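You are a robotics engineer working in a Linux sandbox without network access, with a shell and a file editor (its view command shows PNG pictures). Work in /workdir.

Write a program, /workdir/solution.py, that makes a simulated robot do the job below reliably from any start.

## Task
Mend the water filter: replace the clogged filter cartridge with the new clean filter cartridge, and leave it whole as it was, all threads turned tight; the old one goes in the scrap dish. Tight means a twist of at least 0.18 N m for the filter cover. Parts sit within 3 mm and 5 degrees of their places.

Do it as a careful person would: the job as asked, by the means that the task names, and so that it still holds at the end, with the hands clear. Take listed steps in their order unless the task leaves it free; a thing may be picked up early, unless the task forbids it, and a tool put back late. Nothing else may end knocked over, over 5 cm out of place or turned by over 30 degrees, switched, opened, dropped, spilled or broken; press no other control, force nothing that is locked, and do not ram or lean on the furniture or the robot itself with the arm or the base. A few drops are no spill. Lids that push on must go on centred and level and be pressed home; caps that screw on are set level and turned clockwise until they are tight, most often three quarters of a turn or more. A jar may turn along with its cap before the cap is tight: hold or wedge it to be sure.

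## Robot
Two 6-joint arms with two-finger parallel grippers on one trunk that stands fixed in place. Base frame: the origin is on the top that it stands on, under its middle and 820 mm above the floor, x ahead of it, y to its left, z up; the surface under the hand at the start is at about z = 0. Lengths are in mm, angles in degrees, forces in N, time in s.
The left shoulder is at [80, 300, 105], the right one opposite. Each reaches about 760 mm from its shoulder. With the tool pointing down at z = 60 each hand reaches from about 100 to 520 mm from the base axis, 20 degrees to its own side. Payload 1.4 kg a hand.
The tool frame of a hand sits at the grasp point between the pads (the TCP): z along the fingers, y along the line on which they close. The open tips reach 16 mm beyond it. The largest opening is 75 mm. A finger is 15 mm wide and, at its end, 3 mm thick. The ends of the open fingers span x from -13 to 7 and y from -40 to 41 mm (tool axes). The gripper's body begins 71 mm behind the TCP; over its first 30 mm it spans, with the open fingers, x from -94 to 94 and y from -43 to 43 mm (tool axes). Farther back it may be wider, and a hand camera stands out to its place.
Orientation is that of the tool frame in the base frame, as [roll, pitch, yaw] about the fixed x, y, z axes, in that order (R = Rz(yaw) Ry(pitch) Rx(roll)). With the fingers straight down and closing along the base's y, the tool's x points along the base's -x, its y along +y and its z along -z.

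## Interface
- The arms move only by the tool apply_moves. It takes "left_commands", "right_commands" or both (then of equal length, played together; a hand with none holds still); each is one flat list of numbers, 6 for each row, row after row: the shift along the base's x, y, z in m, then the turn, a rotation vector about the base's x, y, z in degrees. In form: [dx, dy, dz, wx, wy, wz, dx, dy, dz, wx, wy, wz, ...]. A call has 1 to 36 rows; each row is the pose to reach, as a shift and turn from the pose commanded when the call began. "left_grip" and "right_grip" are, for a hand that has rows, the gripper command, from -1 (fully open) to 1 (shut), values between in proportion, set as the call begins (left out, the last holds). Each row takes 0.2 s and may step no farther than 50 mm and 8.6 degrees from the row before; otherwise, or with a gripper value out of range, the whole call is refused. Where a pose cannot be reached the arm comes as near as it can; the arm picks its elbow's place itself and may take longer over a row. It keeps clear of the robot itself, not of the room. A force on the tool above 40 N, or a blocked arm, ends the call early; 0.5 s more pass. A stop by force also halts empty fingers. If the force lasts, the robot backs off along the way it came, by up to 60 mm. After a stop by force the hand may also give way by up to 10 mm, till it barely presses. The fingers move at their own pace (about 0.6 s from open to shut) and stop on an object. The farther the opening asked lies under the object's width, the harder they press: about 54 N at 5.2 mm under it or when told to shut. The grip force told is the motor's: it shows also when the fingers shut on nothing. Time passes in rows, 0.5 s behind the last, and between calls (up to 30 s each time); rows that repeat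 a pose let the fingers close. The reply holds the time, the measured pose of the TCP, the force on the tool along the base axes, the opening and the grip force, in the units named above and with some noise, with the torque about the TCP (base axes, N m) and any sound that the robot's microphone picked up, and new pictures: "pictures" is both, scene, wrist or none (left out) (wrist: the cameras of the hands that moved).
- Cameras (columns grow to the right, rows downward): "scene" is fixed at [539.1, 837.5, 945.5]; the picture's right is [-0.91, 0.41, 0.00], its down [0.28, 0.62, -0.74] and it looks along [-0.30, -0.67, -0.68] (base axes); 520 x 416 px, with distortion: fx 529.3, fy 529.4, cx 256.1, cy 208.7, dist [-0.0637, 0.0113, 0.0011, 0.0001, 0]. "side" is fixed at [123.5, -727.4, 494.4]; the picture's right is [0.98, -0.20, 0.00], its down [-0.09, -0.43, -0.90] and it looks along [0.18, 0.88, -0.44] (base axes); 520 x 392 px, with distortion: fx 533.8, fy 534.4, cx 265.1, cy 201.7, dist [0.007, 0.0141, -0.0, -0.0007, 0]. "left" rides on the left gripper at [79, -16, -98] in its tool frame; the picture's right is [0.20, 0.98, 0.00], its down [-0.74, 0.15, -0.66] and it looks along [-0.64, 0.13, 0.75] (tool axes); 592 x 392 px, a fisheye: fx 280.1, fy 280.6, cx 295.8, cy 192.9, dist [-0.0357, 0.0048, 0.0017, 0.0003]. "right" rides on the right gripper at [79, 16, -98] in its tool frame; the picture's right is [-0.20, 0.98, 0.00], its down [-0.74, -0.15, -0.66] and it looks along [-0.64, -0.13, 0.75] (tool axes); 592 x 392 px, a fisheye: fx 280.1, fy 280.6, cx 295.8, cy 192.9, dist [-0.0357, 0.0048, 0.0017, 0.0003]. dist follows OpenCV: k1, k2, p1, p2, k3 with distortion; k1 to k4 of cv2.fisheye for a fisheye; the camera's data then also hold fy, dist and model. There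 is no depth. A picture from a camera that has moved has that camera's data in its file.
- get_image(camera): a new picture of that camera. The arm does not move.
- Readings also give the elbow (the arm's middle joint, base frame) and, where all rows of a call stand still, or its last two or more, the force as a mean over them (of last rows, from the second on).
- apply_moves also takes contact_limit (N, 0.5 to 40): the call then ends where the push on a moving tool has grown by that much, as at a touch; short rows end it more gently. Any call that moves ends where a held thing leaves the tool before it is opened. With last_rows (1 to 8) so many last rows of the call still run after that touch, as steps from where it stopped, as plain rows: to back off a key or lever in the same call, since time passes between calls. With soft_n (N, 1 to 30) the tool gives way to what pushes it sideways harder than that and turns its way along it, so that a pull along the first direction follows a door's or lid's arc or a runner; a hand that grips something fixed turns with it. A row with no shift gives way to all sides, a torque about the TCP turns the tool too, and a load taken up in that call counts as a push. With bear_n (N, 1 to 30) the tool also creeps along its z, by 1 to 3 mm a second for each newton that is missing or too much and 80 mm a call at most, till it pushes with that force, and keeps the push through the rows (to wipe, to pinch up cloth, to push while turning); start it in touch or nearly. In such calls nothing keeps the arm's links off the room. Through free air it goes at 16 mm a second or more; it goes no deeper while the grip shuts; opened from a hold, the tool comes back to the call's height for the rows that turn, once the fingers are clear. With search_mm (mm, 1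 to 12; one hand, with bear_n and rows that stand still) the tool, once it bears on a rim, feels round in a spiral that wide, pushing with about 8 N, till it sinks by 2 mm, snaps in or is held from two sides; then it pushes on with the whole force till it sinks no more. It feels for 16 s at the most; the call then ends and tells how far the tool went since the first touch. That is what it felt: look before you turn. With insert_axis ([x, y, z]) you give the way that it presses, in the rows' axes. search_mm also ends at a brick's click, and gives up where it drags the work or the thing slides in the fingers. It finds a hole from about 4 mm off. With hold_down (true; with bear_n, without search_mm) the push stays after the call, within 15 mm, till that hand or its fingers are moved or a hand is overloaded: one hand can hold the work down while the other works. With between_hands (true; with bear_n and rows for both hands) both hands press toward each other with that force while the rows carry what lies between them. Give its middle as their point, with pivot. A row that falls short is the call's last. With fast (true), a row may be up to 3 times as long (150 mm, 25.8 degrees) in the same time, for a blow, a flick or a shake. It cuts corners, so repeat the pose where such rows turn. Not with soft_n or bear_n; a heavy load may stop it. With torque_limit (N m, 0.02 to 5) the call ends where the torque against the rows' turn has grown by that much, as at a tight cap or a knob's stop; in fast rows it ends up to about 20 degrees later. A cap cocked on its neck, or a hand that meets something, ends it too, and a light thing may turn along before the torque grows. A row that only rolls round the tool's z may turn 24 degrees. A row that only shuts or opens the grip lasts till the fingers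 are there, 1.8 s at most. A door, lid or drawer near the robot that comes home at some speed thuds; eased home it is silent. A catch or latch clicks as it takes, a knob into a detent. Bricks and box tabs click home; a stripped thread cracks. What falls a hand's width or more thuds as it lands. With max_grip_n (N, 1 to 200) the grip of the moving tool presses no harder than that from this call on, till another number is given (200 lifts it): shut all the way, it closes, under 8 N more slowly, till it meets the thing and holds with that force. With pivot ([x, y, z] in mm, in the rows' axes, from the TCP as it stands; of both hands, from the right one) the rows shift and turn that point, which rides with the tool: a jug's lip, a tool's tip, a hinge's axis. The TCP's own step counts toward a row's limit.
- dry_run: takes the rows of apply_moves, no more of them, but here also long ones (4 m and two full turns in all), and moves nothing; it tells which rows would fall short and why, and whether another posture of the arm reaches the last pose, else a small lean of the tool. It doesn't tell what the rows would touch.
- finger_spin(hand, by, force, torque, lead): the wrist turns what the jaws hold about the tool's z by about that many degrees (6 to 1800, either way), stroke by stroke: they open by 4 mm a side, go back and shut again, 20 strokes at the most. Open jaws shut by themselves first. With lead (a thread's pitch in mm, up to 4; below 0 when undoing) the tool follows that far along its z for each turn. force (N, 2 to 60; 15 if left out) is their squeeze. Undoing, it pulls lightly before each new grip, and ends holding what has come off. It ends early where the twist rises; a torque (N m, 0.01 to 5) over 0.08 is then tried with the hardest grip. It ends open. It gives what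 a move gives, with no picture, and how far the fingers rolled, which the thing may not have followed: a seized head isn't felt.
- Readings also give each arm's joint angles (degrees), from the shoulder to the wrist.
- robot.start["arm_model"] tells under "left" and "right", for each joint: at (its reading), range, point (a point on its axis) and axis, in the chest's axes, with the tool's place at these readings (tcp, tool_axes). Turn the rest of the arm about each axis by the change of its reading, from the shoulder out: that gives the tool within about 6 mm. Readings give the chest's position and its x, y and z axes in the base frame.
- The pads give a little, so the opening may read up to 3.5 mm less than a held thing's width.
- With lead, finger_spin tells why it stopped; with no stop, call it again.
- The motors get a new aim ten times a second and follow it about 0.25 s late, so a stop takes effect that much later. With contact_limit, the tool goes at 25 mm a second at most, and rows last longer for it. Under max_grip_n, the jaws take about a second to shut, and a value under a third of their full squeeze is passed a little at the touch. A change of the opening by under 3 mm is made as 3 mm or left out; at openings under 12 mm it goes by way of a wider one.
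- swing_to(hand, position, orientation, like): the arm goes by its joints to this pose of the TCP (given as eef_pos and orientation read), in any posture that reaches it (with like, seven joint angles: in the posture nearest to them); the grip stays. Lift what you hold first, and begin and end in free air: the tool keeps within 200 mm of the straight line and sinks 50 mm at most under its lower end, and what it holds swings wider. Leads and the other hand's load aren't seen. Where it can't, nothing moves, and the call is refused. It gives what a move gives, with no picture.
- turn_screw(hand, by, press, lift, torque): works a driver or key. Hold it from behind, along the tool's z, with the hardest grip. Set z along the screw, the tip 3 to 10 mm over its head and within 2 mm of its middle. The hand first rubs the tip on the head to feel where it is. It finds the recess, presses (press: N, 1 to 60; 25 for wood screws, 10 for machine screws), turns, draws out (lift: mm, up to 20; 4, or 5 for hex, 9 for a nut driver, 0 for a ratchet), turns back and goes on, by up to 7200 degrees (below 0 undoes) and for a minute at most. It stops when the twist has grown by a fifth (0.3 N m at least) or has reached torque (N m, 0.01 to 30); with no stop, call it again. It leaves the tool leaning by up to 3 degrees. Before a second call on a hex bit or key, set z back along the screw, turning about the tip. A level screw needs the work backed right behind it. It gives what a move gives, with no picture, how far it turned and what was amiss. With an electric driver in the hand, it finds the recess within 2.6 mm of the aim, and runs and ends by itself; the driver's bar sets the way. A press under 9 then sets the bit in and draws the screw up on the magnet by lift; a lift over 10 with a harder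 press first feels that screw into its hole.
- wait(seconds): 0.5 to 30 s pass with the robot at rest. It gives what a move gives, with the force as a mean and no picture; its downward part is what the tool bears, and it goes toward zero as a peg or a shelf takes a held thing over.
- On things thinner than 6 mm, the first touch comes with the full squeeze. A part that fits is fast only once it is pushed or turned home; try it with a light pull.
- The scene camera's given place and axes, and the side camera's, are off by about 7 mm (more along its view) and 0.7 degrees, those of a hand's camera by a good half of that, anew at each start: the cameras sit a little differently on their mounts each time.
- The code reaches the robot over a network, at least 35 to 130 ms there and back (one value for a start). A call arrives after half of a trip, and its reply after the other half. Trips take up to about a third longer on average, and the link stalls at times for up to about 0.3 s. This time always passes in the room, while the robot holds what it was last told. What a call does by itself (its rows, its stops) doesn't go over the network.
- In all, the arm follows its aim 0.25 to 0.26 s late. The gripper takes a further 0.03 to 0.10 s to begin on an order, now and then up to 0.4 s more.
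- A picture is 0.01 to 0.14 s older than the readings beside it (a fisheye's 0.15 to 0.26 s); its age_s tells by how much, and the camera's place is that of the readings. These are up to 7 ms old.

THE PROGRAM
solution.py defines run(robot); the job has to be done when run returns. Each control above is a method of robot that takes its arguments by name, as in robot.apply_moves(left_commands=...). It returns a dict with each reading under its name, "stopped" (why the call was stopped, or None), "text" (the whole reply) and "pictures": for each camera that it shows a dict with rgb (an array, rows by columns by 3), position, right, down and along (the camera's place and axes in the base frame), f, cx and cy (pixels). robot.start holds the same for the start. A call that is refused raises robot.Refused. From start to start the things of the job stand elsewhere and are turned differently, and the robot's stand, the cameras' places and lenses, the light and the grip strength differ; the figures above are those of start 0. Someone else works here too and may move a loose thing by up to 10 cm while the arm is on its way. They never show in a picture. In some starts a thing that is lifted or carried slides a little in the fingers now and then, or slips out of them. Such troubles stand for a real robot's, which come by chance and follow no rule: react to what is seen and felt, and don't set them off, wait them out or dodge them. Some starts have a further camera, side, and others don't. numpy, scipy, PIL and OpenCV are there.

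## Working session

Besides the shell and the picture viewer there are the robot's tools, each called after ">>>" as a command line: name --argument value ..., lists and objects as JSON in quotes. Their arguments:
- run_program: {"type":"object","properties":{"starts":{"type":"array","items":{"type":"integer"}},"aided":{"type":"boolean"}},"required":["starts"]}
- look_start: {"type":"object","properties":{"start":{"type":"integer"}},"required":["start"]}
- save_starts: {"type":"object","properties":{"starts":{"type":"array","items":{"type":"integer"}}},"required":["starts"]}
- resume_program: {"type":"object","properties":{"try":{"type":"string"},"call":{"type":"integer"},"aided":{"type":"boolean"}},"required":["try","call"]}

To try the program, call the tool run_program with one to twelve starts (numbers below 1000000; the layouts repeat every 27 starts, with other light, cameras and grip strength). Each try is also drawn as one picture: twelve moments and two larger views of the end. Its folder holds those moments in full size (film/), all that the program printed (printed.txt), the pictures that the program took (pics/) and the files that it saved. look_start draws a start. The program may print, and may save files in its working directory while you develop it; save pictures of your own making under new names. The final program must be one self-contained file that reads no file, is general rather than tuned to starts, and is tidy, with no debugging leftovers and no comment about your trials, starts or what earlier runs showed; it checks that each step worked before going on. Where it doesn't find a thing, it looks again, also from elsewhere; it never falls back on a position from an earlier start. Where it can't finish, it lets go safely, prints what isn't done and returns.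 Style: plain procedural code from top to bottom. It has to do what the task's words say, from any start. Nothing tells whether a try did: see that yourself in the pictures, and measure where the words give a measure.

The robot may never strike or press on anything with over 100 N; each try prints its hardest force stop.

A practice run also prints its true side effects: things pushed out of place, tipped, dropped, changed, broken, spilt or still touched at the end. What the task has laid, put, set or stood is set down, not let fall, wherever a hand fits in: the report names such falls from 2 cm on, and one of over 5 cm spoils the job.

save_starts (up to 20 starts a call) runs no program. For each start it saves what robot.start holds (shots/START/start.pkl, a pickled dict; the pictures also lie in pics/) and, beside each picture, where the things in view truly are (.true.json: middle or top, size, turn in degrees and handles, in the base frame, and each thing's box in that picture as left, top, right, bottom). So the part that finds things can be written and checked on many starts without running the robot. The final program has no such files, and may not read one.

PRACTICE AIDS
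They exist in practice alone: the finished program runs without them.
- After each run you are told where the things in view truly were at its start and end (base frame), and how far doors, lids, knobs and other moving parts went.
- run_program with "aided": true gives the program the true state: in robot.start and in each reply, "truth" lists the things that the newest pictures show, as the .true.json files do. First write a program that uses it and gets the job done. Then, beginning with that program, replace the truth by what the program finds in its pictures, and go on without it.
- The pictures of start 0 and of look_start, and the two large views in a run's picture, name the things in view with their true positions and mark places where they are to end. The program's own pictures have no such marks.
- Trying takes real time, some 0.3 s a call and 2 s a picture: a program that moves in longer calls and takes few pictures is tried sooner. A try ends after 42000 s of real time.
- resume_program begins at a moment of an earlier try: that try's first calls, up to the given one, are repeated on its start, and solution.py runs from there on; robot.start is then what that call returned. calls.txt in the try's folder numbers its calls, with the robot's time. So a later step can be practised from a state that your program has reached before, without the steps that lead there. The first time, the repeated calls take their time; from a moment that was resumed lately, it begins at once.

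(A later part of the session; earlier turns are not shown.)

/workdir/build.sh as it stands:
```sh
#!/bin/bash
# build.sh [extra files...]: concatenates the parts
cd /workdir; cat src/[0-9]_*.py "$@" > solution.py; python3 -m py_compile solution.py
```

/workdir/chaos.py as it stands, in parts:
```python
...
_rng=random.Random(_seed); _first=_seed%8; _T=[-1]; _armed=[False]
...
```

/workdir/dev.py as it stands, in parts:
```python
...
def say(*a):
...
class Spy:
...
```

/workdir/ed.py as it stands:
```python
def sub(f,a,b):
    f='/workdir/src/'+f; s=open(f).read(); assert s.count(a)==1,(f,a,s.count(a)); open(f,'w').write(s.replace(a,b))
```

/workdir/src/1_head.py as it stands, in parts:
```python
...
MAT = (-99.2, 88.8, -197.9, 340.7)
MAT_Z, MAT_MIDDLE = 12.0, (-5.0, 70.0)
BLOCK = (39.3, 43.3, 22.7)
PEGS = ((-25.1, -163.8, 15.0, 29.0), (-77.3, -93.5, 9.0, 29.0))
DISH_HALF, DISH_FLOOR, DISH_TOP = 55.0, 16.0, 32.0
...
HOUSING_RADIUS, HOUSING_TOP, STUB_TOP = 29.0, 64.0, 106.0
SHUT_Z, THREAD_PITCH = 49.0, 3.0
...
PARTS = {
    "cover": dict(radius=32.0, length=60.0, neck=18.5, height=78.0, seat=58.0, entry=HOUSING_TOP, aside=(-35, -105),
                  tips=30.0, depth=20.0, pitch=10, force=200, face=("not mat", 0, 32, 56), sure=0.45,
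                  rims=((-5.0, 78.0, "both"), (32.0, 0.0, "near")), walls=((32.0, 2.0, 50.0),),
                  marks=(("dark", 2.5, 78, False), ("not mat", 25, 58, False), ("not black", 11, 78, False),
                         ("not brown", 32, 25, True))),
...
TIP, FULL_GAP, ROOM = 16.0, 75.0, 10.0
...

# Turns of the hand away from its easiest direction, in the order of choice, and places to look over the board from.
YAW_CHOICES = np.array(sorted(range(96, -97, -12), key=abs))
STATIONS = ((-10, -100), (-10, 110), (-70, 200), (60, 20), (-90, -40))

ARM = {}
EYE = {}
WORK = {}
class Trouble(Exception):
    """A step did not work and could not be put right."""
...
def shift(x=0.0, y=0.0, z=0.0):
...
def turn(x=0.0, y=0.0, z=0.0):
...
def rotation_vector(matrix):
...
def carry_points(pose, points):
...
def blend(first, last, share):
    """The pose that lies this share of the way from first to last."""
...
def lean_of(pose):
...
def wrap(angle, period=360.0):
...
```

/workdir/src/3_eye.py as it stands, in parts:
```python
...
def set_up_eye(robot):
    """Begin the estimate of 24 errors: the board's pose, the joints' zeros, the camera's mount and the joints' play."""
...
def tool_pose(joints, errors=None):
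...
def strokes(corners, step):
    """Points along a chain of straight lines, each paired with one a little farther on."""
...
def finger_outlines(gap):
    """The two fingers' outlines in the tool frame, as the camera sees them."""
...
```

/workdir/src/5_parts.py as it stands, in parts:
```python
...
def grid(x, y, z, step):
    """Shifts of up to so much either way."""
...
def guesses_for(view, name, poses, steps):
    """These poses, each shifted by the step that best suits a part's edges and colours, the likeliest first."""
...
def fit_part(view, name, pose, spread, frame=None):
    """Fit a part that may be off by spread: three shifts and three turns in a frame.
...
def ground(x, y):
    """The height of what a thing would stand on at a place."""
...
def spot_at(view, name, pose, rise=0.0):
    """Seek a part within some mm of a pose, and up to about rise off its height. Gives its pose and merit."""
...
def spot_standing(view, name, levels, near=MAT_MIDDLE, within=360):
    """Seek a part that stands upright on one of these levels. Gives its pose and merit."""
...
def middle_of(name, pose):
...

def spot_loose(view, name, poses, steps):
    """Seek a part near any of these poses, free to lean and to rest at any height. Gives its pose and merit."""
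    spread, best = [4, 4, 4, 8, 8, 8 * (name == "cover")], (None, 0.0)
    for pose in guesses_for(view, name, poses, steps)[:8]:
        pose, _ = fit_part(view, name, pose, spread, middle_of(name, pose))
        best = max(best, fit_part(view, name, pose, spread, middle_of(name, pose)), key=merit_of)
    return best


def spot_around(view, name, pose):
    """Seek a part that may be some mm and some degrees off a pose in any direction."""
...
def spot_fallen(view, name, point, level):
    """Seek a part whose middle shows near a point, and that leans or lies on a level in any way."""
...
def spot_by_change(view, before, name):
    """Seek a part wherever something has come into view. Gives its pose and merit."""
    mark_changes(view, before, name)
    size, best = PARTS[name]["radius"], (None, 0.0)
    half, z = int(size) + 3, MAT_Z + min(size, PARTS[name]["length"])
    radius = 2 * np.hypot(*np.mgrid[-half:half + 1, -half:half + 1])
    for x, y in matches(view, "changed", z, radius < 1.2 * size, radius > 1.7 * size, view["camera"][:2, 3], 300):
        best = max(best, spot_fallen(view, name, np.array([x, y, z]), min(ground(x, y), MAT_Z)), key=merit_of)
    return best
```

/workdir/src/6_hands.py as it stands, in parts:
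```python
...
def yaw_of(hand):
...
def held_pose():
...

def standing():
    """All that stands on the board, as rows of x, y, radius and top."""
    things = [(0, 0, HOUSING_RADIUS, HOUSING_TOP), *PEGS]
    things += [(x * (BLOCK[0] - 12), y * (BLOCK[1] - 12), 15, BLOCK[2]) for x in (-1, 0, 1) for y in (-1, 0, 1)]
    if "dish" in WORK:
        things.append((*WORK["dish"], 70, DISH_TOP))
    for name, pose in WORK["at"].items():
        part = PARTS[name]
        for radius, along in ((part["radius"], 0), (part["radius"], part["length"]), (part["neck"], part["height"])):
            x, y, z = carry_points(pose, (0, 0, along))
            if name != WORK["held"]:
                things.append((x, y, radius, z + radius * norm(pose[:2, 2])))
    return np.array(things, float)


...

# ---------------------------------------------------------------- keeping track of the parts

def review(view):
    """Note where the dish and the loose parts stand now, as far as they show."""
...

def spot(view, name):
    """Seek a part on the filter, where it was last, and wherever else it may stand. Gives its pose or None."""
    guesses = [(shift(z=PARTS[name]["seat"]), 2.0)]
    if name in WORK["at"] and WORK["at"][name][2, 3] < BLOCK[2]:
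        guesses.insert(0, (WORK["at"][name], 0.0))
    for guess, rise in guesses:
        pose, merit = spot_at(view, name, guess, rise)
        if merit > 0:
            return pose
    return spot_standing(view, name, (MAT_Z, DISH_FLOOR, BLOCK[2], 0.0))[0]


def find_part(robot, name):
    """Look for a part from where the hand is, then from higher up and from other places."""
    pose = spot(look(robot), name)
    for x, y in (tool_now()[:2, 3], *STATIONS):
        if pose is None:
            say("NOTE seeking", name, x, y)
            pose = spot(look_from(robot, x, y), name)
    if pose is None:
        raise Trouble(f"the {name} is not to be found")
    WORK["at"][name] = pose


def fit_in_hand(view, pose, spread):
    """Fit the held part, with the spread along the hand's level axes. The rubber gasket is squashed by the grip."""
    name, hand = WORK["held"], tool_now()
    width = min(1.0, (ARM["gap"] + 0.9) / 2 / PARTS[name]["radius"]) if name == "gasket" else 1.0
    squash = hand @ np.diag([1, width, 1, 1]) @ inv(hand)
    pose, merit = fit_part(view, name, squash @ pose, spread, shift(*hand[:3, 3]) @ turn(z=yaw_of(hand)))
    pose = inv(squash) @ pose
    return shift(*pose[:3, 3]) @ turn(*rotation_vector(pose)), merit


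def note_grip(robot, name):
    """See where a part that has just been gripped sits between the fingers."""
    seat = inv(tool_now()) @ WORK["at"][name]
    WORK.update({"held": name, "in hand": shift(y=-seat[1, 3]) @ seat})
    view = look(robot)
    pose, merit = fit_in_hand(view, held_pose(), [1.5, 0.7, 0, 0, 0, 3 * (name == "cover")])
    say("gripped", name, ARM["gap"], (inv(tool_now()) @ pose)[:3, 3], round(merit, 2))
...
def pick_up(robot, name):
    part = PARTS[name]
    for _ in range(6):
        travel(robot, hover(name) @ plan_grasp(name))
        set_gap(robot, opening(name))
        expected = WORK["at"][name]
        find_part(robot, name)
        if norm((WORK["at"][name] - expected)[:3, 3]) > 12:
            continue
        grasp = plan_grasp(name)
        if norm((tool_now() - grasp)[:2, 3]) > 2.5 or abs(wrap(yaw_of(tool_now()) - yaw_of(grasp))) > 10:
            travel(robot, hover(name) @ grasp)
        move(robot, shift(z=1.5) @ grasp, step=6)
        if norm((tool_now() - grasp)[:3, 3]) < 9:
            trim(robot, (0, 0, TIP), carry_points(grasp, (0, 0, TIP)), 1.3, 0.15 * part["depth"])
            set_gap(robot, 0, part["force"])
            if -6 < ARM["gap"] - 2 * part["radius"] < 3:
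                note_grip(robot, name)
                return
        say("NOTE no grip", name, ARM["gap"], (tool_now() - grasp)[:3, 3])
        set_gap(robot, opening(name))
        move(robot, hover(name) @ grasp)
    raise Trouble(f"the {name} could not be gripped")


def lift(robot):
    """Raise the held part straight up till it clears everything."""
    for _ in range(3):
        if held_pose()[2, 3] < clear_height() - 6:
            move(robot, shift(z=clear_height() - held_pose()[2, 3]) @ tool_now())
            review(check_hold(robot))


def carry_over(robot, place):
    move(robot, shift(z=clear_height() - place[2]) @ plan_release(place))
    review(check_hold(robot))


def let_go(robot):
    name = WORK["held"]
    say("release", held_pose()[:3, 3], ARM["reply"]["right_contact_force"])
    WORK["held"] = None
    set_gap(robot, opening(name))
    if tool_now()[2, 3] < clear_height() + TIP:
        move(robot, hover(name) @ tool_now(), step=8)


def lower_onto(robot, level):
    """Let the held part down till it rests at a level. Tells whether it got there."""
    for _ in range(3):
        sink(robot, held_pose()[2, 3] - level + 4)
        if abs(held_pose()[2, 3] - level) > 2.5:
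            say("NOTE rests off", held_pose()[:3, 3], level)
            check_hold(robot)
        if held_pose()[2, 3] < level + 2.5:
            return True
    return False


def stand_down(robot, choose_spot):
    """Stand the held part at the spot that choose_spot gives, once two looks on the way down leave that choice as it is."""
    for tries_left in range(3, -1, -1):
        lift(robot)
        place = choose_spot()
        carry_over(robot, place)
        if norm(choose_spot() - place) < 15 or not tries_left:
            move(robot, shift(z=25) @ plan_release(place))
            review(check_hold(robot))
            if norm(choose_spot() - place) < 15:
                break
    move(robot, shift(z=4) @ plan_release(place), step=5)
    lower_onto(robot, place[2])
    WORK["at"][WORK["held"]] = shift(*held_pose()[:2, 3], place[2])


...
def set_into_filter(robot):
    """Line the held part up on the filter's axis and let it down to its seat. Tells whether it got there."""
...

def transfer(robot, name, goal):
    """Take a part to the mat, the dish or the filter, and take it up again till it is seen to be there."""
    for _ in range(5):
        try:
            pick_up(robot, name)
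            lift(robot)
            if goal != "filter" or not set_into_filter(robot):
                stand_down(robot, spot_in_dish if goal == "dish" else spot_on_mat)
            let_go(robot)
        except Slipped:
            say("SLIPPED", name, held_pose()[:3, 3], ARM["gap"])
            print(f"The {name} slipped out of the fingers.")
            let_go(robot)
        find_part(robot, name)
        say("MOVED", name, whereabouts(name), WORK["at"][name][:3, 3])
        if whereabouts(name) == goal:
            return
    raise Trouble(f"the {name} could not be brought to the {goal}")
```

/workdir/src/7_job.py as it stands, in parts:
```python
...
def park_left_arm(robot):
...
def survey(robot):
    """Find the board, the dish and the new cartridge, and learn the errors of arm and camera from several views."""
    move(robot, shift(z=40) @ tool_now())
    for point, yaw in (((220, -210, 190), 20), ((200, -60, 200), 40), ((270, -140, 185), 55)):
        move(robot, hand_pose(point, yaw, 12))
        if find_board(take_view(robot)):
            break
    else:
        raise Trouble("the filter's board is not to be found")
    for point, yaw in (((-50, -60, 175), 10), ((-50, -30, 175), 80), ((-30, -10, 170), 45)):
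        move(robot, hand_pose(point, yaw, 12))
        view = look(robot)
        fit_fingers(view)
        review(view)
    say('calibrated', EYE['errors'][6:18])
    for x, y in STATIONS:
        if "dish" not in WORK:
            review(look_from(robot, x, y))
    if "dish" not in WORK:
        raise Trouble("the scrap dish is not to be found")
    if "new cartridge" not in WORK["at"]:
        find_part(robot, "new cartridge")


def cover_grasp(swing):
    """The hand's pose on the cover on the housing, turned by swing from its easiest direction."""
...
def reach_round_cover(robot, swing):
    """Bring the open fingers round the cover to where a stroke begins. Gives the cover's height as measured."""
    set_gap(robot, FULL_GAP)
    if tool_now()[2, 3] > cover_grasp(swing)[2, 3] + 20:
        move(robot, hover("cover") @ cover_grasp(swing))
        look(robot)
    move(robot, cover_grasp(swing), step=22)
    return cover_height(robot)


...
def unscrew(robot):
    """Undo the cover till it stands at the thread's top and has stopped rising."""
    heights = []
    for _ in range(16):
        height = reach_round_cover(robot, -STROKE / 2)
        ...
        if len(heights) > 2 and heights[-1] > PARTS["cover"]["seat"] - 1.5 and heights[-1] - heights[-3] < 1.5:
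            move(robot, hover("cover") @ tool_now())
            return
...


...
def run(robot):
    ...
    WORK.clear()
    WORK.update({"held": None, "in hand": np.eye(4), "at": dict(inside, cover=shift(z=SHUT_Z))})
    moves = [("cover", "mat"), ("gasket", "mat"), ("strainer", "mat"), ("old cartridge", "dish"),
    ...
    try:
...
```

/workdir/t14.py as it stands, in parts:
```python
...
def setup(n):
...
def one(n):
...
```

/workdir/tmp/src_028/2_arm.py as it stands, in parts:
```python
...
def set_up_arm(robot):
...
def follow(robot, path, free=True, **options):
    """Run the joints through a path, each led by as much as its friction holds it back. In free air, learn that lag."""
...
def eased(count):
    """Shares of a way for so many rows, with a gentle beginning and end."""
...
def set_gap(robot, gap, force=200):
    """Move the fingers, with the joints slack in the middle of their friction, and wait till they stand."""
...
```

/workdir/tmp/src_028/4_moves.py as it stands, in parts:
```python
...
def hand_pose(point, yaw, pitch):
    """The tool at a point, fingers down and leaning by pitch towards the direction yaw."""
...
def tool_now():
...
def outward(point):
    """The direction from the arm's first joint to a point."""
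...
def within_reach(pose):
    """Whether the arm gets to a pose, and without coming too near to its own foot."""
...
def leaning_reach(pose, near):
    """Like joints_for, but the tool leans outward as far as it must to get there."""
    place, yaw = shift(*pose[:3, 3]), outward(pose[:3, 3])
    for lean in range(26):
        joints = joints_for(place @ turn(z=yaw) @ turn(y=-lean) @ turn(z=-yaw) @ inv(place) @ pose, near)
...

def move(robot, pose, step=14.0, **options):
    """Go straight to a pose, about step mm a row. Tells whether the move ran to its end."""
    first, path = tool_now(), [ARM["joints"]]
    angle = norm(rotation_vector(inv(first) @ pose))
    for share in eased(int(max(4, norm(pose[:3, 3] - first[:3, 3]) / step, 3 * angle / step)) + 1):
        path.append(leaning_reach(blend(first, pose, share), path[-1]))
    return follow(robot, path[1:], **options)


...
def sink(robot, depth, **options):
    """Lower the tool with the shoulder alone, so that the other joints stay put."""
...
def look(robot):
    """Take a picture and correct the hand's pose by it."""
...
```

View /workdir/tmp/v.png

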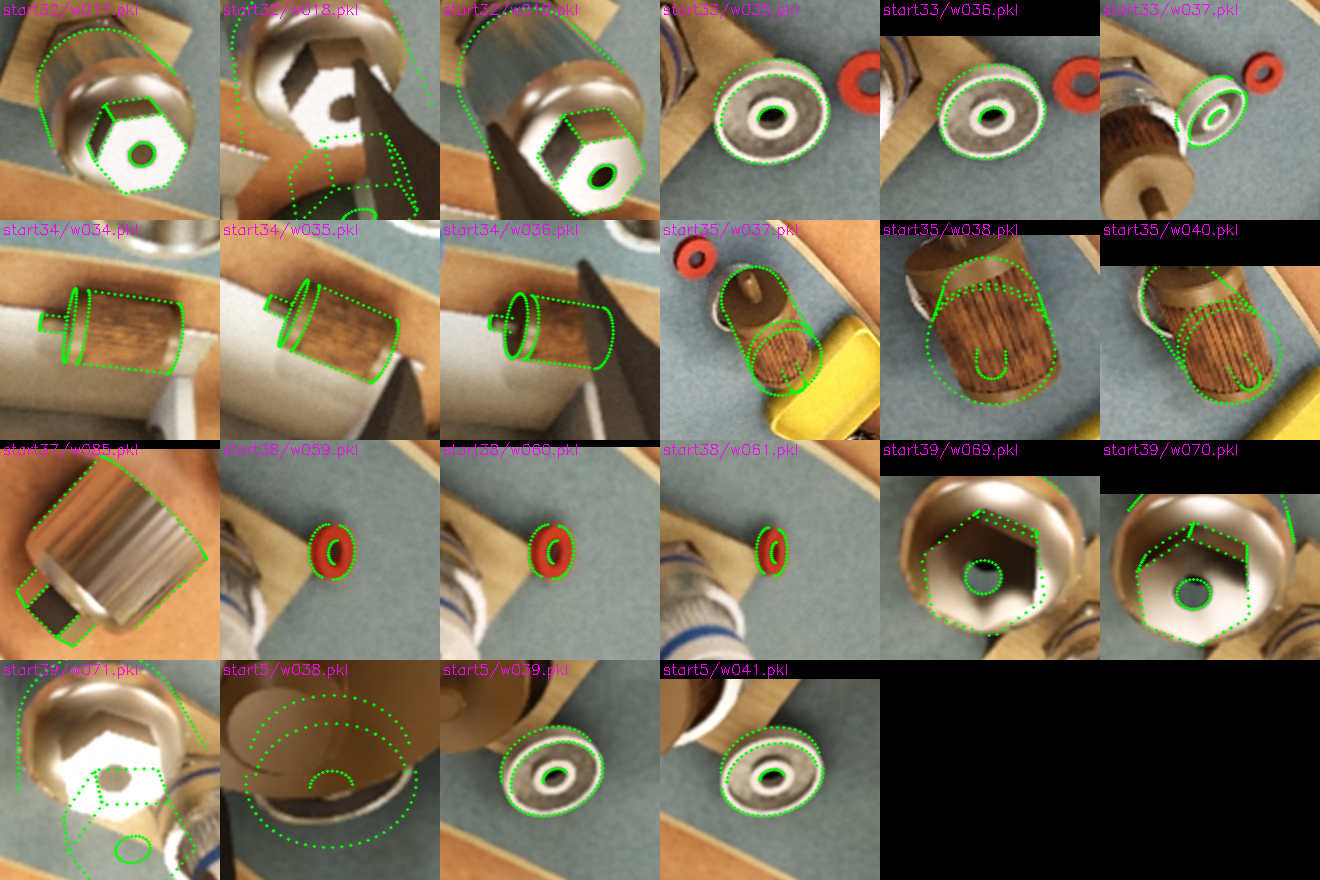

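```bash
cd /workdir && python3 - <<'EOF'
from ed import sub
import re
sub('1_head.py','''marks=(("dark", 2.5, 78, False), ''','''marks=(("not white", 2.5, 78, False), ''')
sub('5_parts.py','''        best = max(best, spot_fallen(view, name, np.array([x, y, z]), min(ground(x, y), MAT_Z)), key=merit_of)
''','''        for level in min(ground(x, y), MAT_Z) + np.array([0, 10]):
            best = max(best, spot_fallen(view, name, np.array([x, y, z]), level), key=merit_of)
''')
sub('5_parts.py','''def spot_loose(view, name, poses, steps):
    """Seek a part near any of these poses, free to lean and to rest at any height. Gives its pose and merit."""
    spread, best = [4, 4, 4, 8, 8, 8 * (name == "cover")], (None, 0.0)
    for pose in guesses_for(view, name, poses, steps)[:8]:
        pose, _ = fit_part(view, name, pose, spread, middle_of(name, pose))
        best = max(best, fit_part(view, name, pose, spread, middle_of(name, pose)), key=merit_of)
    return best
''','''def lowest(name, pose):
    """The height of a part's lowest point."""
    part = PARTS[name]
    return pose[2, 3] + min(part["length"] * pose[2, 2], 0) - part["radius"] * norm(pose[:2, 2])


def spot_loose(view, name, poses, steps):
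    """Seek a part near any of these poses, free to lean. Gives its pose and merit.

    One picture tells its distance only roughly, so if it is near the ground, it is moved onto it along the line of sight."""
    spread, fits = [4, 4, 4, 8, 8, 8 * (name == "cover")], []
    for pose in guesses_for(view, name, poses, steps)[:8]:
        pose, _ = fit_part(view, name, pose, spread, middle_of(name, pose))
        fits.append(fit_part(view, name, pose, spread, middle_of(name, pose)))
    pose, merit = max(fits, key=merit_of)
    middle = middle_of(name, pose)[:3, 3]
    sight, height = middle - view["camera"][:3, 3], lowest(name, pose) - min(ground(*middle[:2]), MAT_Z)
    if height < 2.5:
        pose = shift(*-sight * height / sight[2]) @ pose
    return pose, merit - 0.1
''')
s=open('src/6_hands.py').read()
a=s.index('def standing():'); b=s.index('# ---------------------------------------------------------------- keeping track')
s=s[:a]+'''def standing(without=None):
    """All that stands on the board, as rows of x, y, radius and top."""
    things = [(0, 0, HOUSING_RADIUS, HOUSING_TOP), *PEGS]
    things += [(x * (BLOCK[0] - 6), y * (BLOCK[1] - 6), 7, BLOCK[2]) for x, y, _ in grid(1, 1, 0, 0.25)]
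    if "dish" in WORK:
        wall = [step[:2] for step in grid(1, 1, 0, 0.125) if np.abs(step).max() == 1]
        things += [(*WORK["dish"] + step * (DISH_HALF - 3), 5, DISH_TOP) for step in wall]
    for name, pose in WORK["at"].items():
        part = PARTS[name]
        for radius, along in ((part["radius"], 0), (part["radius"], part["length"]), (part["neck"], part["height"])):
            x, y, z = carry_points(pose, (0, 0, along))
            if name not in (without, WORK["held"]):
                things.append((x, y, radius, z + radius * norm(pose[:2, 2])))
    return np.array(things, float)


def clear_height():
    return max(standing()[:, 3].max(), MAT_Z + PARTS["cover"]["height"]) + 15


def whereabouts(name):
    pose = WORK["at"][name]
    x, y, z = pose[:3, 3]
    if lean_of(pose) > 5:
        return "astray"
    if np.hypot(x, y) < 5 and abs(z - PARTS[name]["seat"]) < 3.5:
        return "filter"
    if abs(z - ground(x, y)) > 3 or np.hypot(x, y) < PARTS[name]["radius"] + 60:
        return "astray"
    return {MAT_Z: "mat", DISH_FLOOR: "dish"}.get(ground(x, y), "astray")


def opening(name):
    return min(2 * PARTS[name]["radius"] + 14, FULL_GAP)


def room_for(hand, name):
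    """How far the hand, open for a part, stays from the ground and from all but what is right under the tool."""
    gap = opening(name)
    chains = finger_outlines(gap) + [[(-94, y, -71), (100, y, -71)] for y in (-43, -15, 15, 43)]
    points = carry_points(hand, np.vstack([strokes(chain, 5)[0] for chain in chains]))
    tips = carry_points(hand, [(x, y, TIP) for x in (-5, 7) for y in (-gap / 2, gap / 2)])
    body = carry_points(hand, [(x, y, -71) for x in (-94, 100) for y in (-43, 43)])
    for y in np.linspace(-gap / 2 - 20, gap / 2 + 20, 7):
        sweep = strokes([(-5, np.clip(y, -gap / 2, gap / 2), TIP), (-94, y, -55)], 5)[0]
        points = np.vstack([points, carry_points(hand, sweep)])
    things = standing(name)
    things = things[(norm(things[:, :2] - hand[:2, 3], axis=1) > 12) & (things[:, 3] > tips[:, 2].min())]
    apart = norm(points[:, None, :2] - things[:, :2], axis=2) - things[:, 2]
    room = np.maximum(apart, points[:, None, 2] - things[:, 3]).min(initial=body[:, 2].min() - MAT_Z - 10)
    sunk = min(ground(*tips.mean(axis=0)[:2]), MAT_Z) - tips[:, 2].min()
    return min(room, -sunk) if sunk > 1 else room


def best_hand(hands, name, rise):
    """The first of these poses that the arm reaches, also higher by rise, with room around it. Else the roomiest.

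    Gives the pose and its room."""
    best = (None, -np.inf)
    for hand in hands:
        room = room_for(hand, name)
        if room > best[1] + 1 and within_reach(hand) and within_reach(shift(z=rise) @ hand):
            best = hand, room
            if room > ROOM:
                break
    return best


def hover(name, hand):
    """The pose above this one at which the open fingers are off a part."""
    up = np.cross(hand[:3, 1], np.cross([0, 0, 1], hand[:3, 1]))
    return shift(*up * max(PARTS[name]["height"] - PARTS[name]["tips"] + 8, 22)) @ hand


def grasp_pose(name, pose, yaw, pitch):
    """The hand's pose on a part. Yaw and pitch are those that it would have if the part stood upright."""
    part, lean = PARTS[name], np.radians(abs(pitch))
    height = part["tips"] + part["depth"] / 2 * np.cos(lean) + 7 * np.sin(lean)
    tilt = np.cross([0, 0, 1], pose[:3, 2])
    frame = shift(*pose[:3, 3]) @ turn(*tilt * lean_of(pose) / norm(tilt)) if lean_of(pose) > 5 else shift(*pose[:3, 3])
    return frame @ hand_pose((0, 0, height), yaw, pitch) @ shift(z=part["depth"] / 2 - TIP)


def plan_grasp(name):
    """A grasp for a part. One that leans is gripped across its lean, and if possible so that it can be stood upright."""
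    pose, usual = WORK["at"][name], PARTS[name]["pitch"]
    easiest = outward(pose[:3, 3])
    choices = [(easiest + by, pitch) for pitch in range(usual, MOST_PITCH, 6) for by in YAW_CHOICES]
    if lean_of(pose) > 5:
        across = easiest + wrap(np.degrees(np.arctan2(pose[1, 2], pose[0, 2])) - easiest, 180)
        most = 120 if PARTS[name]["neck"] else 30
        pitches = sorted(range(-most, most + 1, 6), key=lambda pitch: max(abs(pitch - 3), lean_of(pose) - abs(pitch)))
        choices = [(across + by, pitch) for pitch in pitches for by in (0, 180)] + choices * int(lean_of(pose) < 25)
    grasp, room = best_hand((grasp_pose(name, pose, *choice) for choice in choices), name, 25)
    if room < -4:
        raise Trouble(f"the {name} is out of reach")
    return grasp


def held_pitch():
    """The pitch that the hand would have if the held part stood upright."""
    return np.degrees(np.arctan2(-WORK["in hand"][0, 2], -WORK["in hand"][2, 2]))


def best_release(place, rise):
    """The hand's pose that stands the held part upright at a place, and its room.

    If the grip does not allow that, the part is laid down with its top towards the arm, ready for a better grip."""
    part, yaws, pitch = PARTS[WORK["held"]], YAW_CHOICES, held_pitch()
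    hand = turn(z=-yaw_of(inv(WORK["in hand"]))) @ inv(WORK["in hand"])
    if abs(pitch) > MOST_PITCH + 3:
        hand = shift(z=part["radius"]) @ turn(y=90 * np.sign(pitch)) @ shift(z=-part["length"] / 2) @ hand
        yaws = (112, -112, 104, -104) if pitch > 0 else yaws
    return best_hand((shift(*place) @ turn(z=outward(place) + yaw) @ hand for yaw in yaws), WORK["held"], rise)


def plan_release(place):
    for rise in (15, 0):
        hand, _ = best_release(place, rise)
        if hand is not None:
            return hand
    raise Trouble(f"the {WORK['held']} cannot be brought to its place")


def spot_on_mat():
    """A place on the mat for the held part: clear of everything, within reach, and near its usual one."""
    part, things = PARTS[WORK["held"]], standing()
    size = part["radius"] if abs(held_pitch()) < MOST_PITCH + 3 else part["height"] - part["length"] / 2
    edge = size + 12
    spots = np.mgrid[MAT[0] + edge:MAT[1] - edge:10, MAT[2] + edge:MAT[3] - edge:10].reshape(2, -1).T
    apart = norm(spots[:, None] - things[:, :2], axis=2) - things[:, 2] - size
    lack = np.maximum(15 + 0.4 * (things[:, 3] - MAT_Z) - apart, 0).max(axis=1)
    order = np.argsort(0.3 * norm(spots - part["aside"], axis=1) + lack)
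    for room in (ROOM - 1, ROOM / 2, 0):
        for spot in spots[order][apart[order].min(axis=1) > room]:
            if ground(*spot) == MAT_Z and best_release((*spot, MAT_Z), 25)[1] > room:
                return np.r_[spot, MAT_Z]
    raise Trouble(f"there is no room for the {WORK['held']}")


def spot_in_dish():
    """The place for the held part that is nearest to the dish's middle and within reach."""
    steps = grid(24, 24, 0, 6)
    for step in steps[np.argsort(norm(steps, axis=1))]:
        place = np.r_[WORK["dish"], DISH_FLOOR] + step
        if best_release(place, 25)[1] > 0:
            return place
    raise Trouble("the dish is out of reach")


def travel(robot, pose):
    """Take the empty hand to a pose by way of a height that clears everything on the board."""
    here, height = tool_now(), clear_height() + TIP
    if norm((here - pose)[:2, 3]) > 15 or norm(rotation_vector(inv(here) @ pose)) > 35:
        for end in (here, pose):
            if end[2, 3] < height - 3:
                glide(robot, shift(z=height - end[2, 3]) @ end)
    glide(robot, pose)


def look_from(robot, x, y, swing=0):
    travel(robot, hand_pose((x, y, 170), outward((x, y)) + swing, 12))
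    return look(robot)


'''+s[b:]
a=s.index('def spot(view, name):'); b=s.index('def fit_in_hand(')
s=s[:a]+'''def spot(view, name):
    """Seek a part where it was last, on the filter, and wherever else it may stand upright. Gives its pose or None."""
    guesses, last = [(shift(z=PARTS[name]["seat"]), 2.0)], WORK["at"].get(name)
    if last is not None and whereabouts(name) == "astray":
        pose, merit = spot_around(view, name, last)
        if merit > 0 and (lean_of(pose) > 7 or pose[2, 3] > ground(*pose[:2, 3]) + 4):
            return pose
    if last is not None and last[2, 3] < BLOCK[2] + 4:
        guesses.insert(0, (shift(*last[:2, 3], ground(*last[:2, 3])), 0.0))
    for guess, rise in guesses:
        pose, merit = spot_at(view, name, guess, rise)
        if merit > 0:
            return pose
    return spot_standing(view, name, (MAT_Z, DISH_FLOOR, BLOCK[2], 0.0))[0]


def search(robot, name):
    """Look from station after station for a part that may have fallen anywhere. Gives its likeliest pose or None."""
    part, best = PARTS[name], (None, 0.0)
    set_gap(robot, FULL_GAP)
    for station in sorted(STATIONS, key=lambda each: norm(tool_now()[:2, 3] - each[:2])):
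        view = look_from(robot, *station)
        found = [spot_standing(view, name, (MAT_Z, DISH_FLOOR)), spot_by_change(view, WORK["before"][station], name)]
        for level in (part["seat"], part["entry"] - 5):
            found.append(spot_fallen(view, name, np.array([0, 0, level + part["length"] / 2]), level))
        best = max(best, *found, key=merit_of)
        say("NOTE seeking", name, station, *[(round(m, 2), p[:3, 3].round(), round(lean_of(p))) for p, m in found if m > 0])
        if best[1] > 0.12:
            break
    return best[0]


def find_part(robot, name):
    """Look for a part from where the hand is, then from higher up, then from other places."""
    pose = spot(look(robot), name)
    if pose is None:
        pose = spot(look_from(robot, *tool_now()[:2, 3]), name)
    if pose is None:
        pose = search(robot, name)
    if pose is None:
        raise Trouble(f"the {name} is not to be found")
    WORK["at"][name] = pose


'''+s[b:]
open('src/6_hands.py','w').write(s)
sub('6_hands.py','travel(robot, hover(name) @ plan_grasp(name))','travel(robot, hover(name, plan_grasp(name)))')
sub('6_hands.py','''        if norm((tool_now() - grasp)[:2, 3]) > 2.5 or abs(wrap(yaw_of(tool_now()) - yaw_of(grasp))) > 10:
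            travel(robot, hover(name) @ grasp)
''','''        miss = inv(tool_now()) @ hover(name, grasp)
        if norm(rotation_vector(miss)) > 20 and attempt < 3:
            continue
        if norm((tool_now() - hover(name, grasp))[:2, 3]) > 2.5 or norm(rotation_vector(miss)) > 8:
            travel(robot, hover(name, grasp))
''')
sub('6_hands.py','''    for _ in range(6):
        travel(''','''    for attempt in range(8):
        travel(''')
sub('6_hands.py','move(robot, hover(name) @ grasp)','move(robot, hover(name, grasp))')
sub('6_hands.py','hover(name) @ tool_now()','hover(name, tool_now())')
sub('7_job.py','hover("cover") @ cover_grasp(swing)','hover("cover", cover_grasp(swing))')
sub('7_job.py','hover("cover") @ tool_now()','hover("cover", tool_now())')
sub('6_hands.py','''def standing(without''','''def held_height():
    return lowest(WORK["held"], held_pose())


def standing(without''')
sub('6_hands.py','''        if held_pose()[2, 3] < clear_height() - 6:
            move(robot, shift(z=clear_height() - held_pose()[2, 3]) @ tool_now())''','''        if held_height() < clear_height() - 7:
            move(robot, shift(z=clear_height() - held_height()) @ tool_now())''')
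sub('6_hands.py','    move(robot, shift(z=clear_height() - place[2]) @ plan_release(place))','    glide(robot, shift(z=clear_height() - place[2]) @ plan_release(place))')
sub('6_hands.py','''        sink(robot, held_pose()[2, 3] - level + 4)
        if abs(held_pose()[2, 3] - level) > 2.5:''','''        sink(robot, held_height() - level + 4.5)
        if abs(held_height() - level) > 2.5:''')
sub('6_hands.py','if held_pose()[2, 3] < level + 2.5:','if held_height() < level + 2:')
sub('6_hands.py','''    WORK["at"][WORK["held"]] = shift(*held_pose()[:2, 3], place[2])''','''    WORK["at"][WORK["held"]] = held_pose() if lean_of(held_pose()) > 45 else shift(*held_pose()[:2, 3], place[2])''')
s=open('src/6_hands.py').read()
a=s.index('def transfer(')
s=s[:a]+'''def transfer(robot, name, goal):
    """Take a part to the mat, the dish or the filter, and take it up again till it has been set there and is seen so.

    A part that needed an unusual grip is first stood on the mat."""
    for _ in range(8):
        slipped = False
        try:
            pick_up(robot, name)
            lift(robot)
            if goal == "mat" or abs(held_pitch() - PARTS[name]["pitch"]) > 28:
                stand_down(robot, spot_on_mat)
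            elif goal == "dish":
                stand_down(robot, spot_in_dish)
            elif not set_into_filter(robot):
                stand_down(robot, spot_on_mat)
        except Slipped:
            say("SLIPPED", name, held_pose()[:3, 3], ARM["gap"])
            print(f"The {name} slipped out of the fingers.")
            slipped = True
        let_go(robot)
        find_part(robot, name)
        say("MOVED", name, whereabouts(name), WORK["at"][name][:3, 3], round(lean_of(WORK["at"][name])))
        if whereabouts(name) == goal and not slipped:
            return
    raise Trouble(f"the {name} could not be brought to the {goal}")
'''
open('src/6_hands.py','w').write(s)
sub('4_moves.py','for lean in range(26):','for lean in range(60):')
sub('4_moves.py','''def move(robot, pose, step=14.0, **options):
    """Go straight to a pose, about step mm a row. Tells whether the move ran to its end."""
    first, path = tool_now(), [ARM["joints"]]
    angle = norm(rotation_vector(inv(first) @ pose))
    for share in eased(int(max(4, norm(pose[:3, 3] - first[:3, 3]) / step, 3 * angle / step)) + 1):
        path.append(leaning_reach(blend(first, pose, share), path[-1]))
    return follow(robot, path[1:], **options)
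''','''def shares_to(pose, step):
    """The rows' shares of the way to a pose, at about step mm a row."""
    way = inv(tool_now()) @ pose
    return eased(int(max(4, norm(way[:3, 3]) / step, 3 * norm(rotation_vector(way)) / step)) + 1)


def move(robot, pose, step=14.0, **options):
    """Go straight to a pose. Tells whether the move ran to its end."""
    first, path = tool_now(), [ARM["joints"]]
    for share in shares_to(pose, step):
        path.append(leaning_reach(blend(first, pose, share), path[-1]))
    return follow(robot, path[1:], **options)


def glide(robot, pose):
    """Go straight to a pose through free air. The hand turns the way that its joints allow, however far that is."""
    first, last, path = tool_now(), leaning_reach(pose, None), [ARM["joints"]]
    for share in shares_to(pose, 14.0):
        between = tool_pose(path[0] + share * (last - path[0]))
        between[:3, 3] = blend(first, pose, share)[:3, 3]
        path.append(leaning_reach(between, path[-1]))
    follow(robot, path[1:])
''')
sub('1_head.py','''# Turns of the hand away from its easiest direction, in the order of choice, and places to look over the board from.
YAW_CHOICES = np.array(sorted(range(96, -97, -12), key=abs))
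STATIONS = ((-10, -100), (-10, 110), (-70, 200), (60, 20), (-90, -40))
''','''# Turns of the hand away from its easiest direction, in the order of choice, and the most that it leans on a part.
YAW_CHOICES = np.array(sorted(range(96, -97, -12), key=abs))
MOST_PITCH = 55

# Places to look over the board and its surroundings from (x, y, turn of the hand).
STATIONS = ((-40, -30, 0), (-20, 120, 0), (-30, -160, -30), (70, -20, 30), (-130, -10, 10), (-130, -100, -20))
''')
sub('7_job.py','''    for x, y in STATIONS:
        if "dish" not in WORK:
            review(look_from(robot, x, y))
''','''    for station in STATIONS:
        view = look_from(robot, *station)
        review(view)
        WORK["before"][station] = dict(rgb=view["rgb"], camera=view["camera"], at=dict(WORK["at"]))
''')
sub('7_job.py','"at": dict(inside, cover=shift(z=SHUT_Z))})','"at": dict(inside, cover=shift(z=SHUT_Z)), "before": {}})')
EOF
cat t14.py t15.py
```

```text
from off import *
import off
from multiprocessing import Pool
off.say=lambda *a:None
def setup(n):
    begin(n); T={}
    for f in glob.glob(f'shots/{n}/pics/*.true.json'):
        for x in json.load(open(f))['things']: T[x['name']]=x
    c=T['filter cover']; EYE['board']=shift(*c['centre'][:2])@turn(z=c['yaw']+90)
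    WORK.clear(); WORK.update({'held':None,'in hand':np.eye(4),'dish':np.array([-43,272.]),'at':{k:shift(z=PARTS[k]['seat']) for k in PARTS}})
    WORK['at']['new cartridge']=shift(50,-109,12); return c
def one(n):
    c=setup(n); s=f"{n} {c['centre'][:2]}"; t=time.time()
    for name,goal in [("cover", "mat"), ("gasket", "mat"), ("strainer", "mat"), ("old cartridge", "dish"),("new cartridge", "filter"), ("strainer", "filter"), ("gasket", "filter"),('cover','filter')]:
        try:
            g=plan_grasp(name); r=room_for(g,opening(name)); dy=wrap(yaw_of(g)-outward(WORK['at'][name][:3,3])); WORK['held']=name; WORK['in hand']=inv(g)@WORK['at'][name]
            p=spot_on_mat() if goal=='mat' else spot_in_dish() if goal=='dish' else np.array([0,0,PARTS[name]['seat']])
            h,r2=best_release(p,15); WORK['at'][name]=shift(*p); WORK['held']=None
            s+=f" |{name[:3]} "+(f"{p[0]:.0f},{p[1]:.0f} r{r2:.0f} y{wrap(yaw_of(h)-outward(p)):.0f}" if goal!='filter' else f"p{180-lean_of(g):.0f} r{r:.0f} y{dy:.0f}")
        except Trouble as e: s+=f' TROUBLE {e}'; break
    return s+f' {time.time()-t:.0f}s'
if __name__=='__main__':
    for s in Pool(2).map(one,range(27)): print(s)
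from t14 import *
import t14
_s=t14.setup
def job(k):
    rng=np.random.default_rng(k)
    def st(n):
        c=_s(n)
        while True:
            p=np.array([50,-109])+rng.uniform(-100,100,2)
            if norm(p-[50,-109])<100 and p[0]<70 and p[1]>-180 and norm(p)>75 and all(norm(p-q[:2])>q[2]+22 for q in np.array(PEGS)): break
        WORK['at']['new cartridge']=shift(*p,12); c['centre']=[round(v) for v in p]; return c
    t14.setup=st
    return one([5,4,23,12,21,0][k%6])
for s in Pool(2).map(job,range(18)): print(s)
```

```bash
cd /workdir && python3 - <<'EOF'
from ed import sub
sub('6_hands.py','''        most = 120 if PARTS[name]["neck"] else 30
        pitches = sorted(range(-most, most + 1, 6), key=lambda pitch: max(abs(pitch - 3), lean_of(pose) - abs(pitch)))
''','''        pitches = sorted(range(MOST_PITCH, -MOST_PITCH - 1, -5), key=lambda pitch: abs(abs(pitch) - lean_of(pose) / 2))
        pitches += [95, -95, 110, -110, 80, -80] * int(lean_of(pose) > 70)
''')
EOF
sed -i 's/room_for(g,opening(name))/room_for(g,name)/' t14.py; python3 t14.py | sed 's/|new.*|cov/|cov/' | awk 'NR%3==1 || /TROUBLE/'; python3 t15.py | sed 's/|gas [-0-9].*|new/|new/; s/|str p.*|cov/|cov/'
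cat > t27.py <<'EOF'
from t14 import *
for n in range(27):
    setup(n); o=[]
    for x,y,s in STATIONS:
        P=hand_pose((x,y,170),outward((x,y))+s,12)
        try: q=leaning_reach(P,None); o.append((round(lean_of(inv(P)@tool_pose(q))),round(norm(carry_points(EYE['board'],P[:3,3])[:2]-ARM['points'][0,:2]))))
        except Trouble: o.append('X')
    if n%4==0 or 'X' in o: print(n,o)
EOF
python3 t27.py
```

```text
0 [303.0, -89.0] |cov -25,-104 r13 y-24 |gas -55,77 r12 y0 |str -46,135 r23 y0 |old -43,272 r53 y0 |cov p10 r14 y-12 0s
3 [301.0, -49.0] |cov -25,-104 r13 y-24 |gas -55,77 r12 y0 |str -46,135 r23 y0 |old -43,272 r53 y0 |cov p10 r14 y-12 0s
6 [303.0, -59.0] |cov -25,-104 r13 y-24 |gas -55,77 r12 y0 |str -46,135 r23 y0 |old -43,272 r53 y0 |cov p10 r10 y12 0s
9 [291.0, -82.0] |cov -25,-104 r12 y-24 |gas -55,77 r14 y0 |str -46,135 r23 y0 |old -43,272 r53 y0 |cov p10 r12 y12 0s
12 [240.0, -51.0] |cov -25,-104 r10 y24 |gas -55,77 r12 y0 |str -46,135 r21 y0 |old -43,272 r53 y0 |cov p10 r10 y0 0s
15 [314.0, -39.0] |cov -25,-104 r11 y-12 |gas -55,77 r11 y0 |str -46,135 r23 y0 |old -43,272 r53 y0 |cov p10 r17 y-12 0s
18 [304.0, -96.0] |cov -25,-104 r13 y-24 |gas -55,77 r12 y0 |str -46,135 r23 y0 |old -43,272 r53 y0 |cov p10 r15 y-12 0s
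21 [302.0, -128.0] |cov -25,-104 r12 y-12 |gas -55,77 r12 y0 |str -46,135 r23 y0 |old -43,272 r53 y0 |cov p10 r10 y0 0s
24 [293.0, -83.0] |cov -25,-104 r12 y-24 |gas -55,77 r13 y0 |str -46,135 r23 y0 |old -43,272 r53 y0 |cov p10 r10 y12 0s
5 [10, -124] |cov -45,96 r27 y0 |new p5 r50 y0 |cov p10 r27 y0 7s
4 [12, -124] |cov -45,96 r24 y0 |new p5 r48 y0 |cov p10 r24 y0 7s
23 [5, -78] |cov 35,-154 r12 y0 |new p5 r12 y-12 |cov p10 r67 y0 0s
12 [-31, -122] |cov 35,-94 r20 y0 |new p11 r10 y-12 |cov p10 r20 y0 0s
21 [-14, -87] |cov 35,-154 r14 y0 |new p5 r15 y0 |cov p10 r64 y0 0s
0 [53, -152] |cov -25,-104 r11 y-12 |new p5 r26 y0 |cov p10 r14 y-12 0s
5 [58, -140] |cov -25,-104 r11 y-12 |new p5 r28 y0 |cov p10 r17 y-12 0s
4 [11, -153] |cov -25,-94 r12 y36 |new p5 r11 y-36 |cov p10 r10 y24 0s
23 [38, -134] |cov -25,-94 r11 y-48 |new p5 r11 y0 |cov p10 r15 y-24 0s
12 [-45, -122] |cov 35,-94 r20 y0 |new p5 r12 y-24 |cov p10 r20 y0 0s
21 [65, -58] |cov -25,-104 r10 y0 |new p5 r22 y0 |cov p10 r10 y0 0s
0 [-24, -109] |cov 35,-154 r12 y0 |new p5 r10 y12 |cov p10 r66 y0 0s
5 [20, -163] |cov -25,-94 r13 y36 |new p5 r13 y0 |cov p10 r15 y-24 0s
4 [-34, -121] |cov 35,-94 r26 y0 |new p11 r11 y0 |cov p10 r26 y0 0s
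23 [43, -95] |cov -45,96 r26 y0 |new p5 r34 y0 |cov p10 r26 y0 7s
12 [64, -180] |cov -25,-104 r10 y0 |new p5 r41 y0 |cov p10 r10 y0 0s
21 [63, -123] |cov -25,-104 r10 y0 |new p5 r38 y0 |cov p10 r10 y0 0s
0 [62, -135] |cov -25,-104 r11 y-12 |new p5 r31 y0 |cov p10 r14 y-12 0s
0 [(0, 272), (0, 406), (0, 206), (0, 362), (0, 240), (0, 161)]
4 [(0, 321), (6, 452), (0, 254), (1, 411), (0, 285), (0, 209)]
8 [(0, 304), (3, 430), (0, 247), (0, 398), (0, 261), (0, 190)]
12 [(0, 261), (0, 406), (0, 168), (0, 336), (0, 251), (0, 162)]
16 [(0, 272), (0, 406), (0, 206), (0, 361), (0, 240), (0, 161)]
20 [(0, 291), (1, 420), (0, 231), (0, 383), (0, 251), (0, 178)]
24 [(0, 270), (0, 407), (0, 196), (0, 355), (0, 243), (0, 161)]
```

```bash
cd /workdir && cat > drill.py <<'EOF'
# practice only: topples the parts on purpose, then has the program fetch them
import os, random, re, traceback
_m=re.search(r'start(\d+)',os.getcwd()); _seed=int(_m.group(1)); _rng=random.Random(_seed)
def topple(robot,name):
    pick_up(robot,name); lift(robot)
    for _ in range(500):
        if PARTS[name]['neck']:
            p=np.array([_rng.uniform(-60,40),_rng.choice([_rng.uniform(90,170),_rng.uniform(-130,-90)]),MAT_Z+72]); pitch=_rng.choice([48,-42])
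        else:
            a=_rng.uniform(0,6.28); d=np.array([np.cos(a),np.sin(a)]); p=np.r_[d/np.abs(d).max()*(np.array(BLOCK[:2])+_rng.uniform(.2,.7)*PARTS[name]['radius']),125]; pitch=5
        P=hand_pose(p,outward(p)+_rng.uniform(-100,100),pitch)
        if within_reach(P) and within_reach(shift(z=20)@P) and room_for(P,name)>(25 if PARTS[name]['neck'] else 0): break
    glide(robot,shift(z=max(0,tool_now()[2,3]-p[2]))@P); move(robot,P); say('CHAOS drop',name,held_pose()[:3,3],lean_of(held_pose())); let_go(robot); robot.wait(seconds=2)
def drill(robot,name,k):
    try:
        for _ in range(k):
            topple(robot,name); find_part(robot,name); say('FOUND',name,WORK['at'][name][:3,3],round(lean_of(WORK['at'][name]))); transfer(robot,name,'mat')
    except (Trouble,Slipped) as e:
        say('FAILED',name,repr(e)); WORK['held']=None; set_gap(robot,75); WORK['at'].pop(name,None)
def run(robot):
    robot=Spy(robot); set_up_arm(robot); set_up_eye(robot)
    inside = {name: shift(z=PARTS[name]["seat"]) for name in ("old cartridge", "strainer", "gasket")}
    WORK.clear(); WORK.update({"held": None, "in hand": np.eye(4), "at": dict(inside, cover=shift(z=SHUT_Z)), "before": {}})
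    park_left_arm(robot); survey(robot)
    drill(robot,'new cartridge',2)
    unscrew(robot)
    for name in ('cover','gasket','strainer','old cartridge'): drill(robot,name,2)
EOF
cat > ds.sh <<'EOF'
#!/bin/bash
for d in runs/$1_start*; do echo "== $d"; grep -E "CHAOS|MOVED|FOUND|FAILED|SLIPPED|no grip|STOPPED|rests off|not in|TIGHT" $d/log.txt | grep -v "torque" | cut -c1-${2:-110}; done
EOF
chmod +x ds.sh; ./build.sh dev.py drill.py
```

```text
(no output)
```

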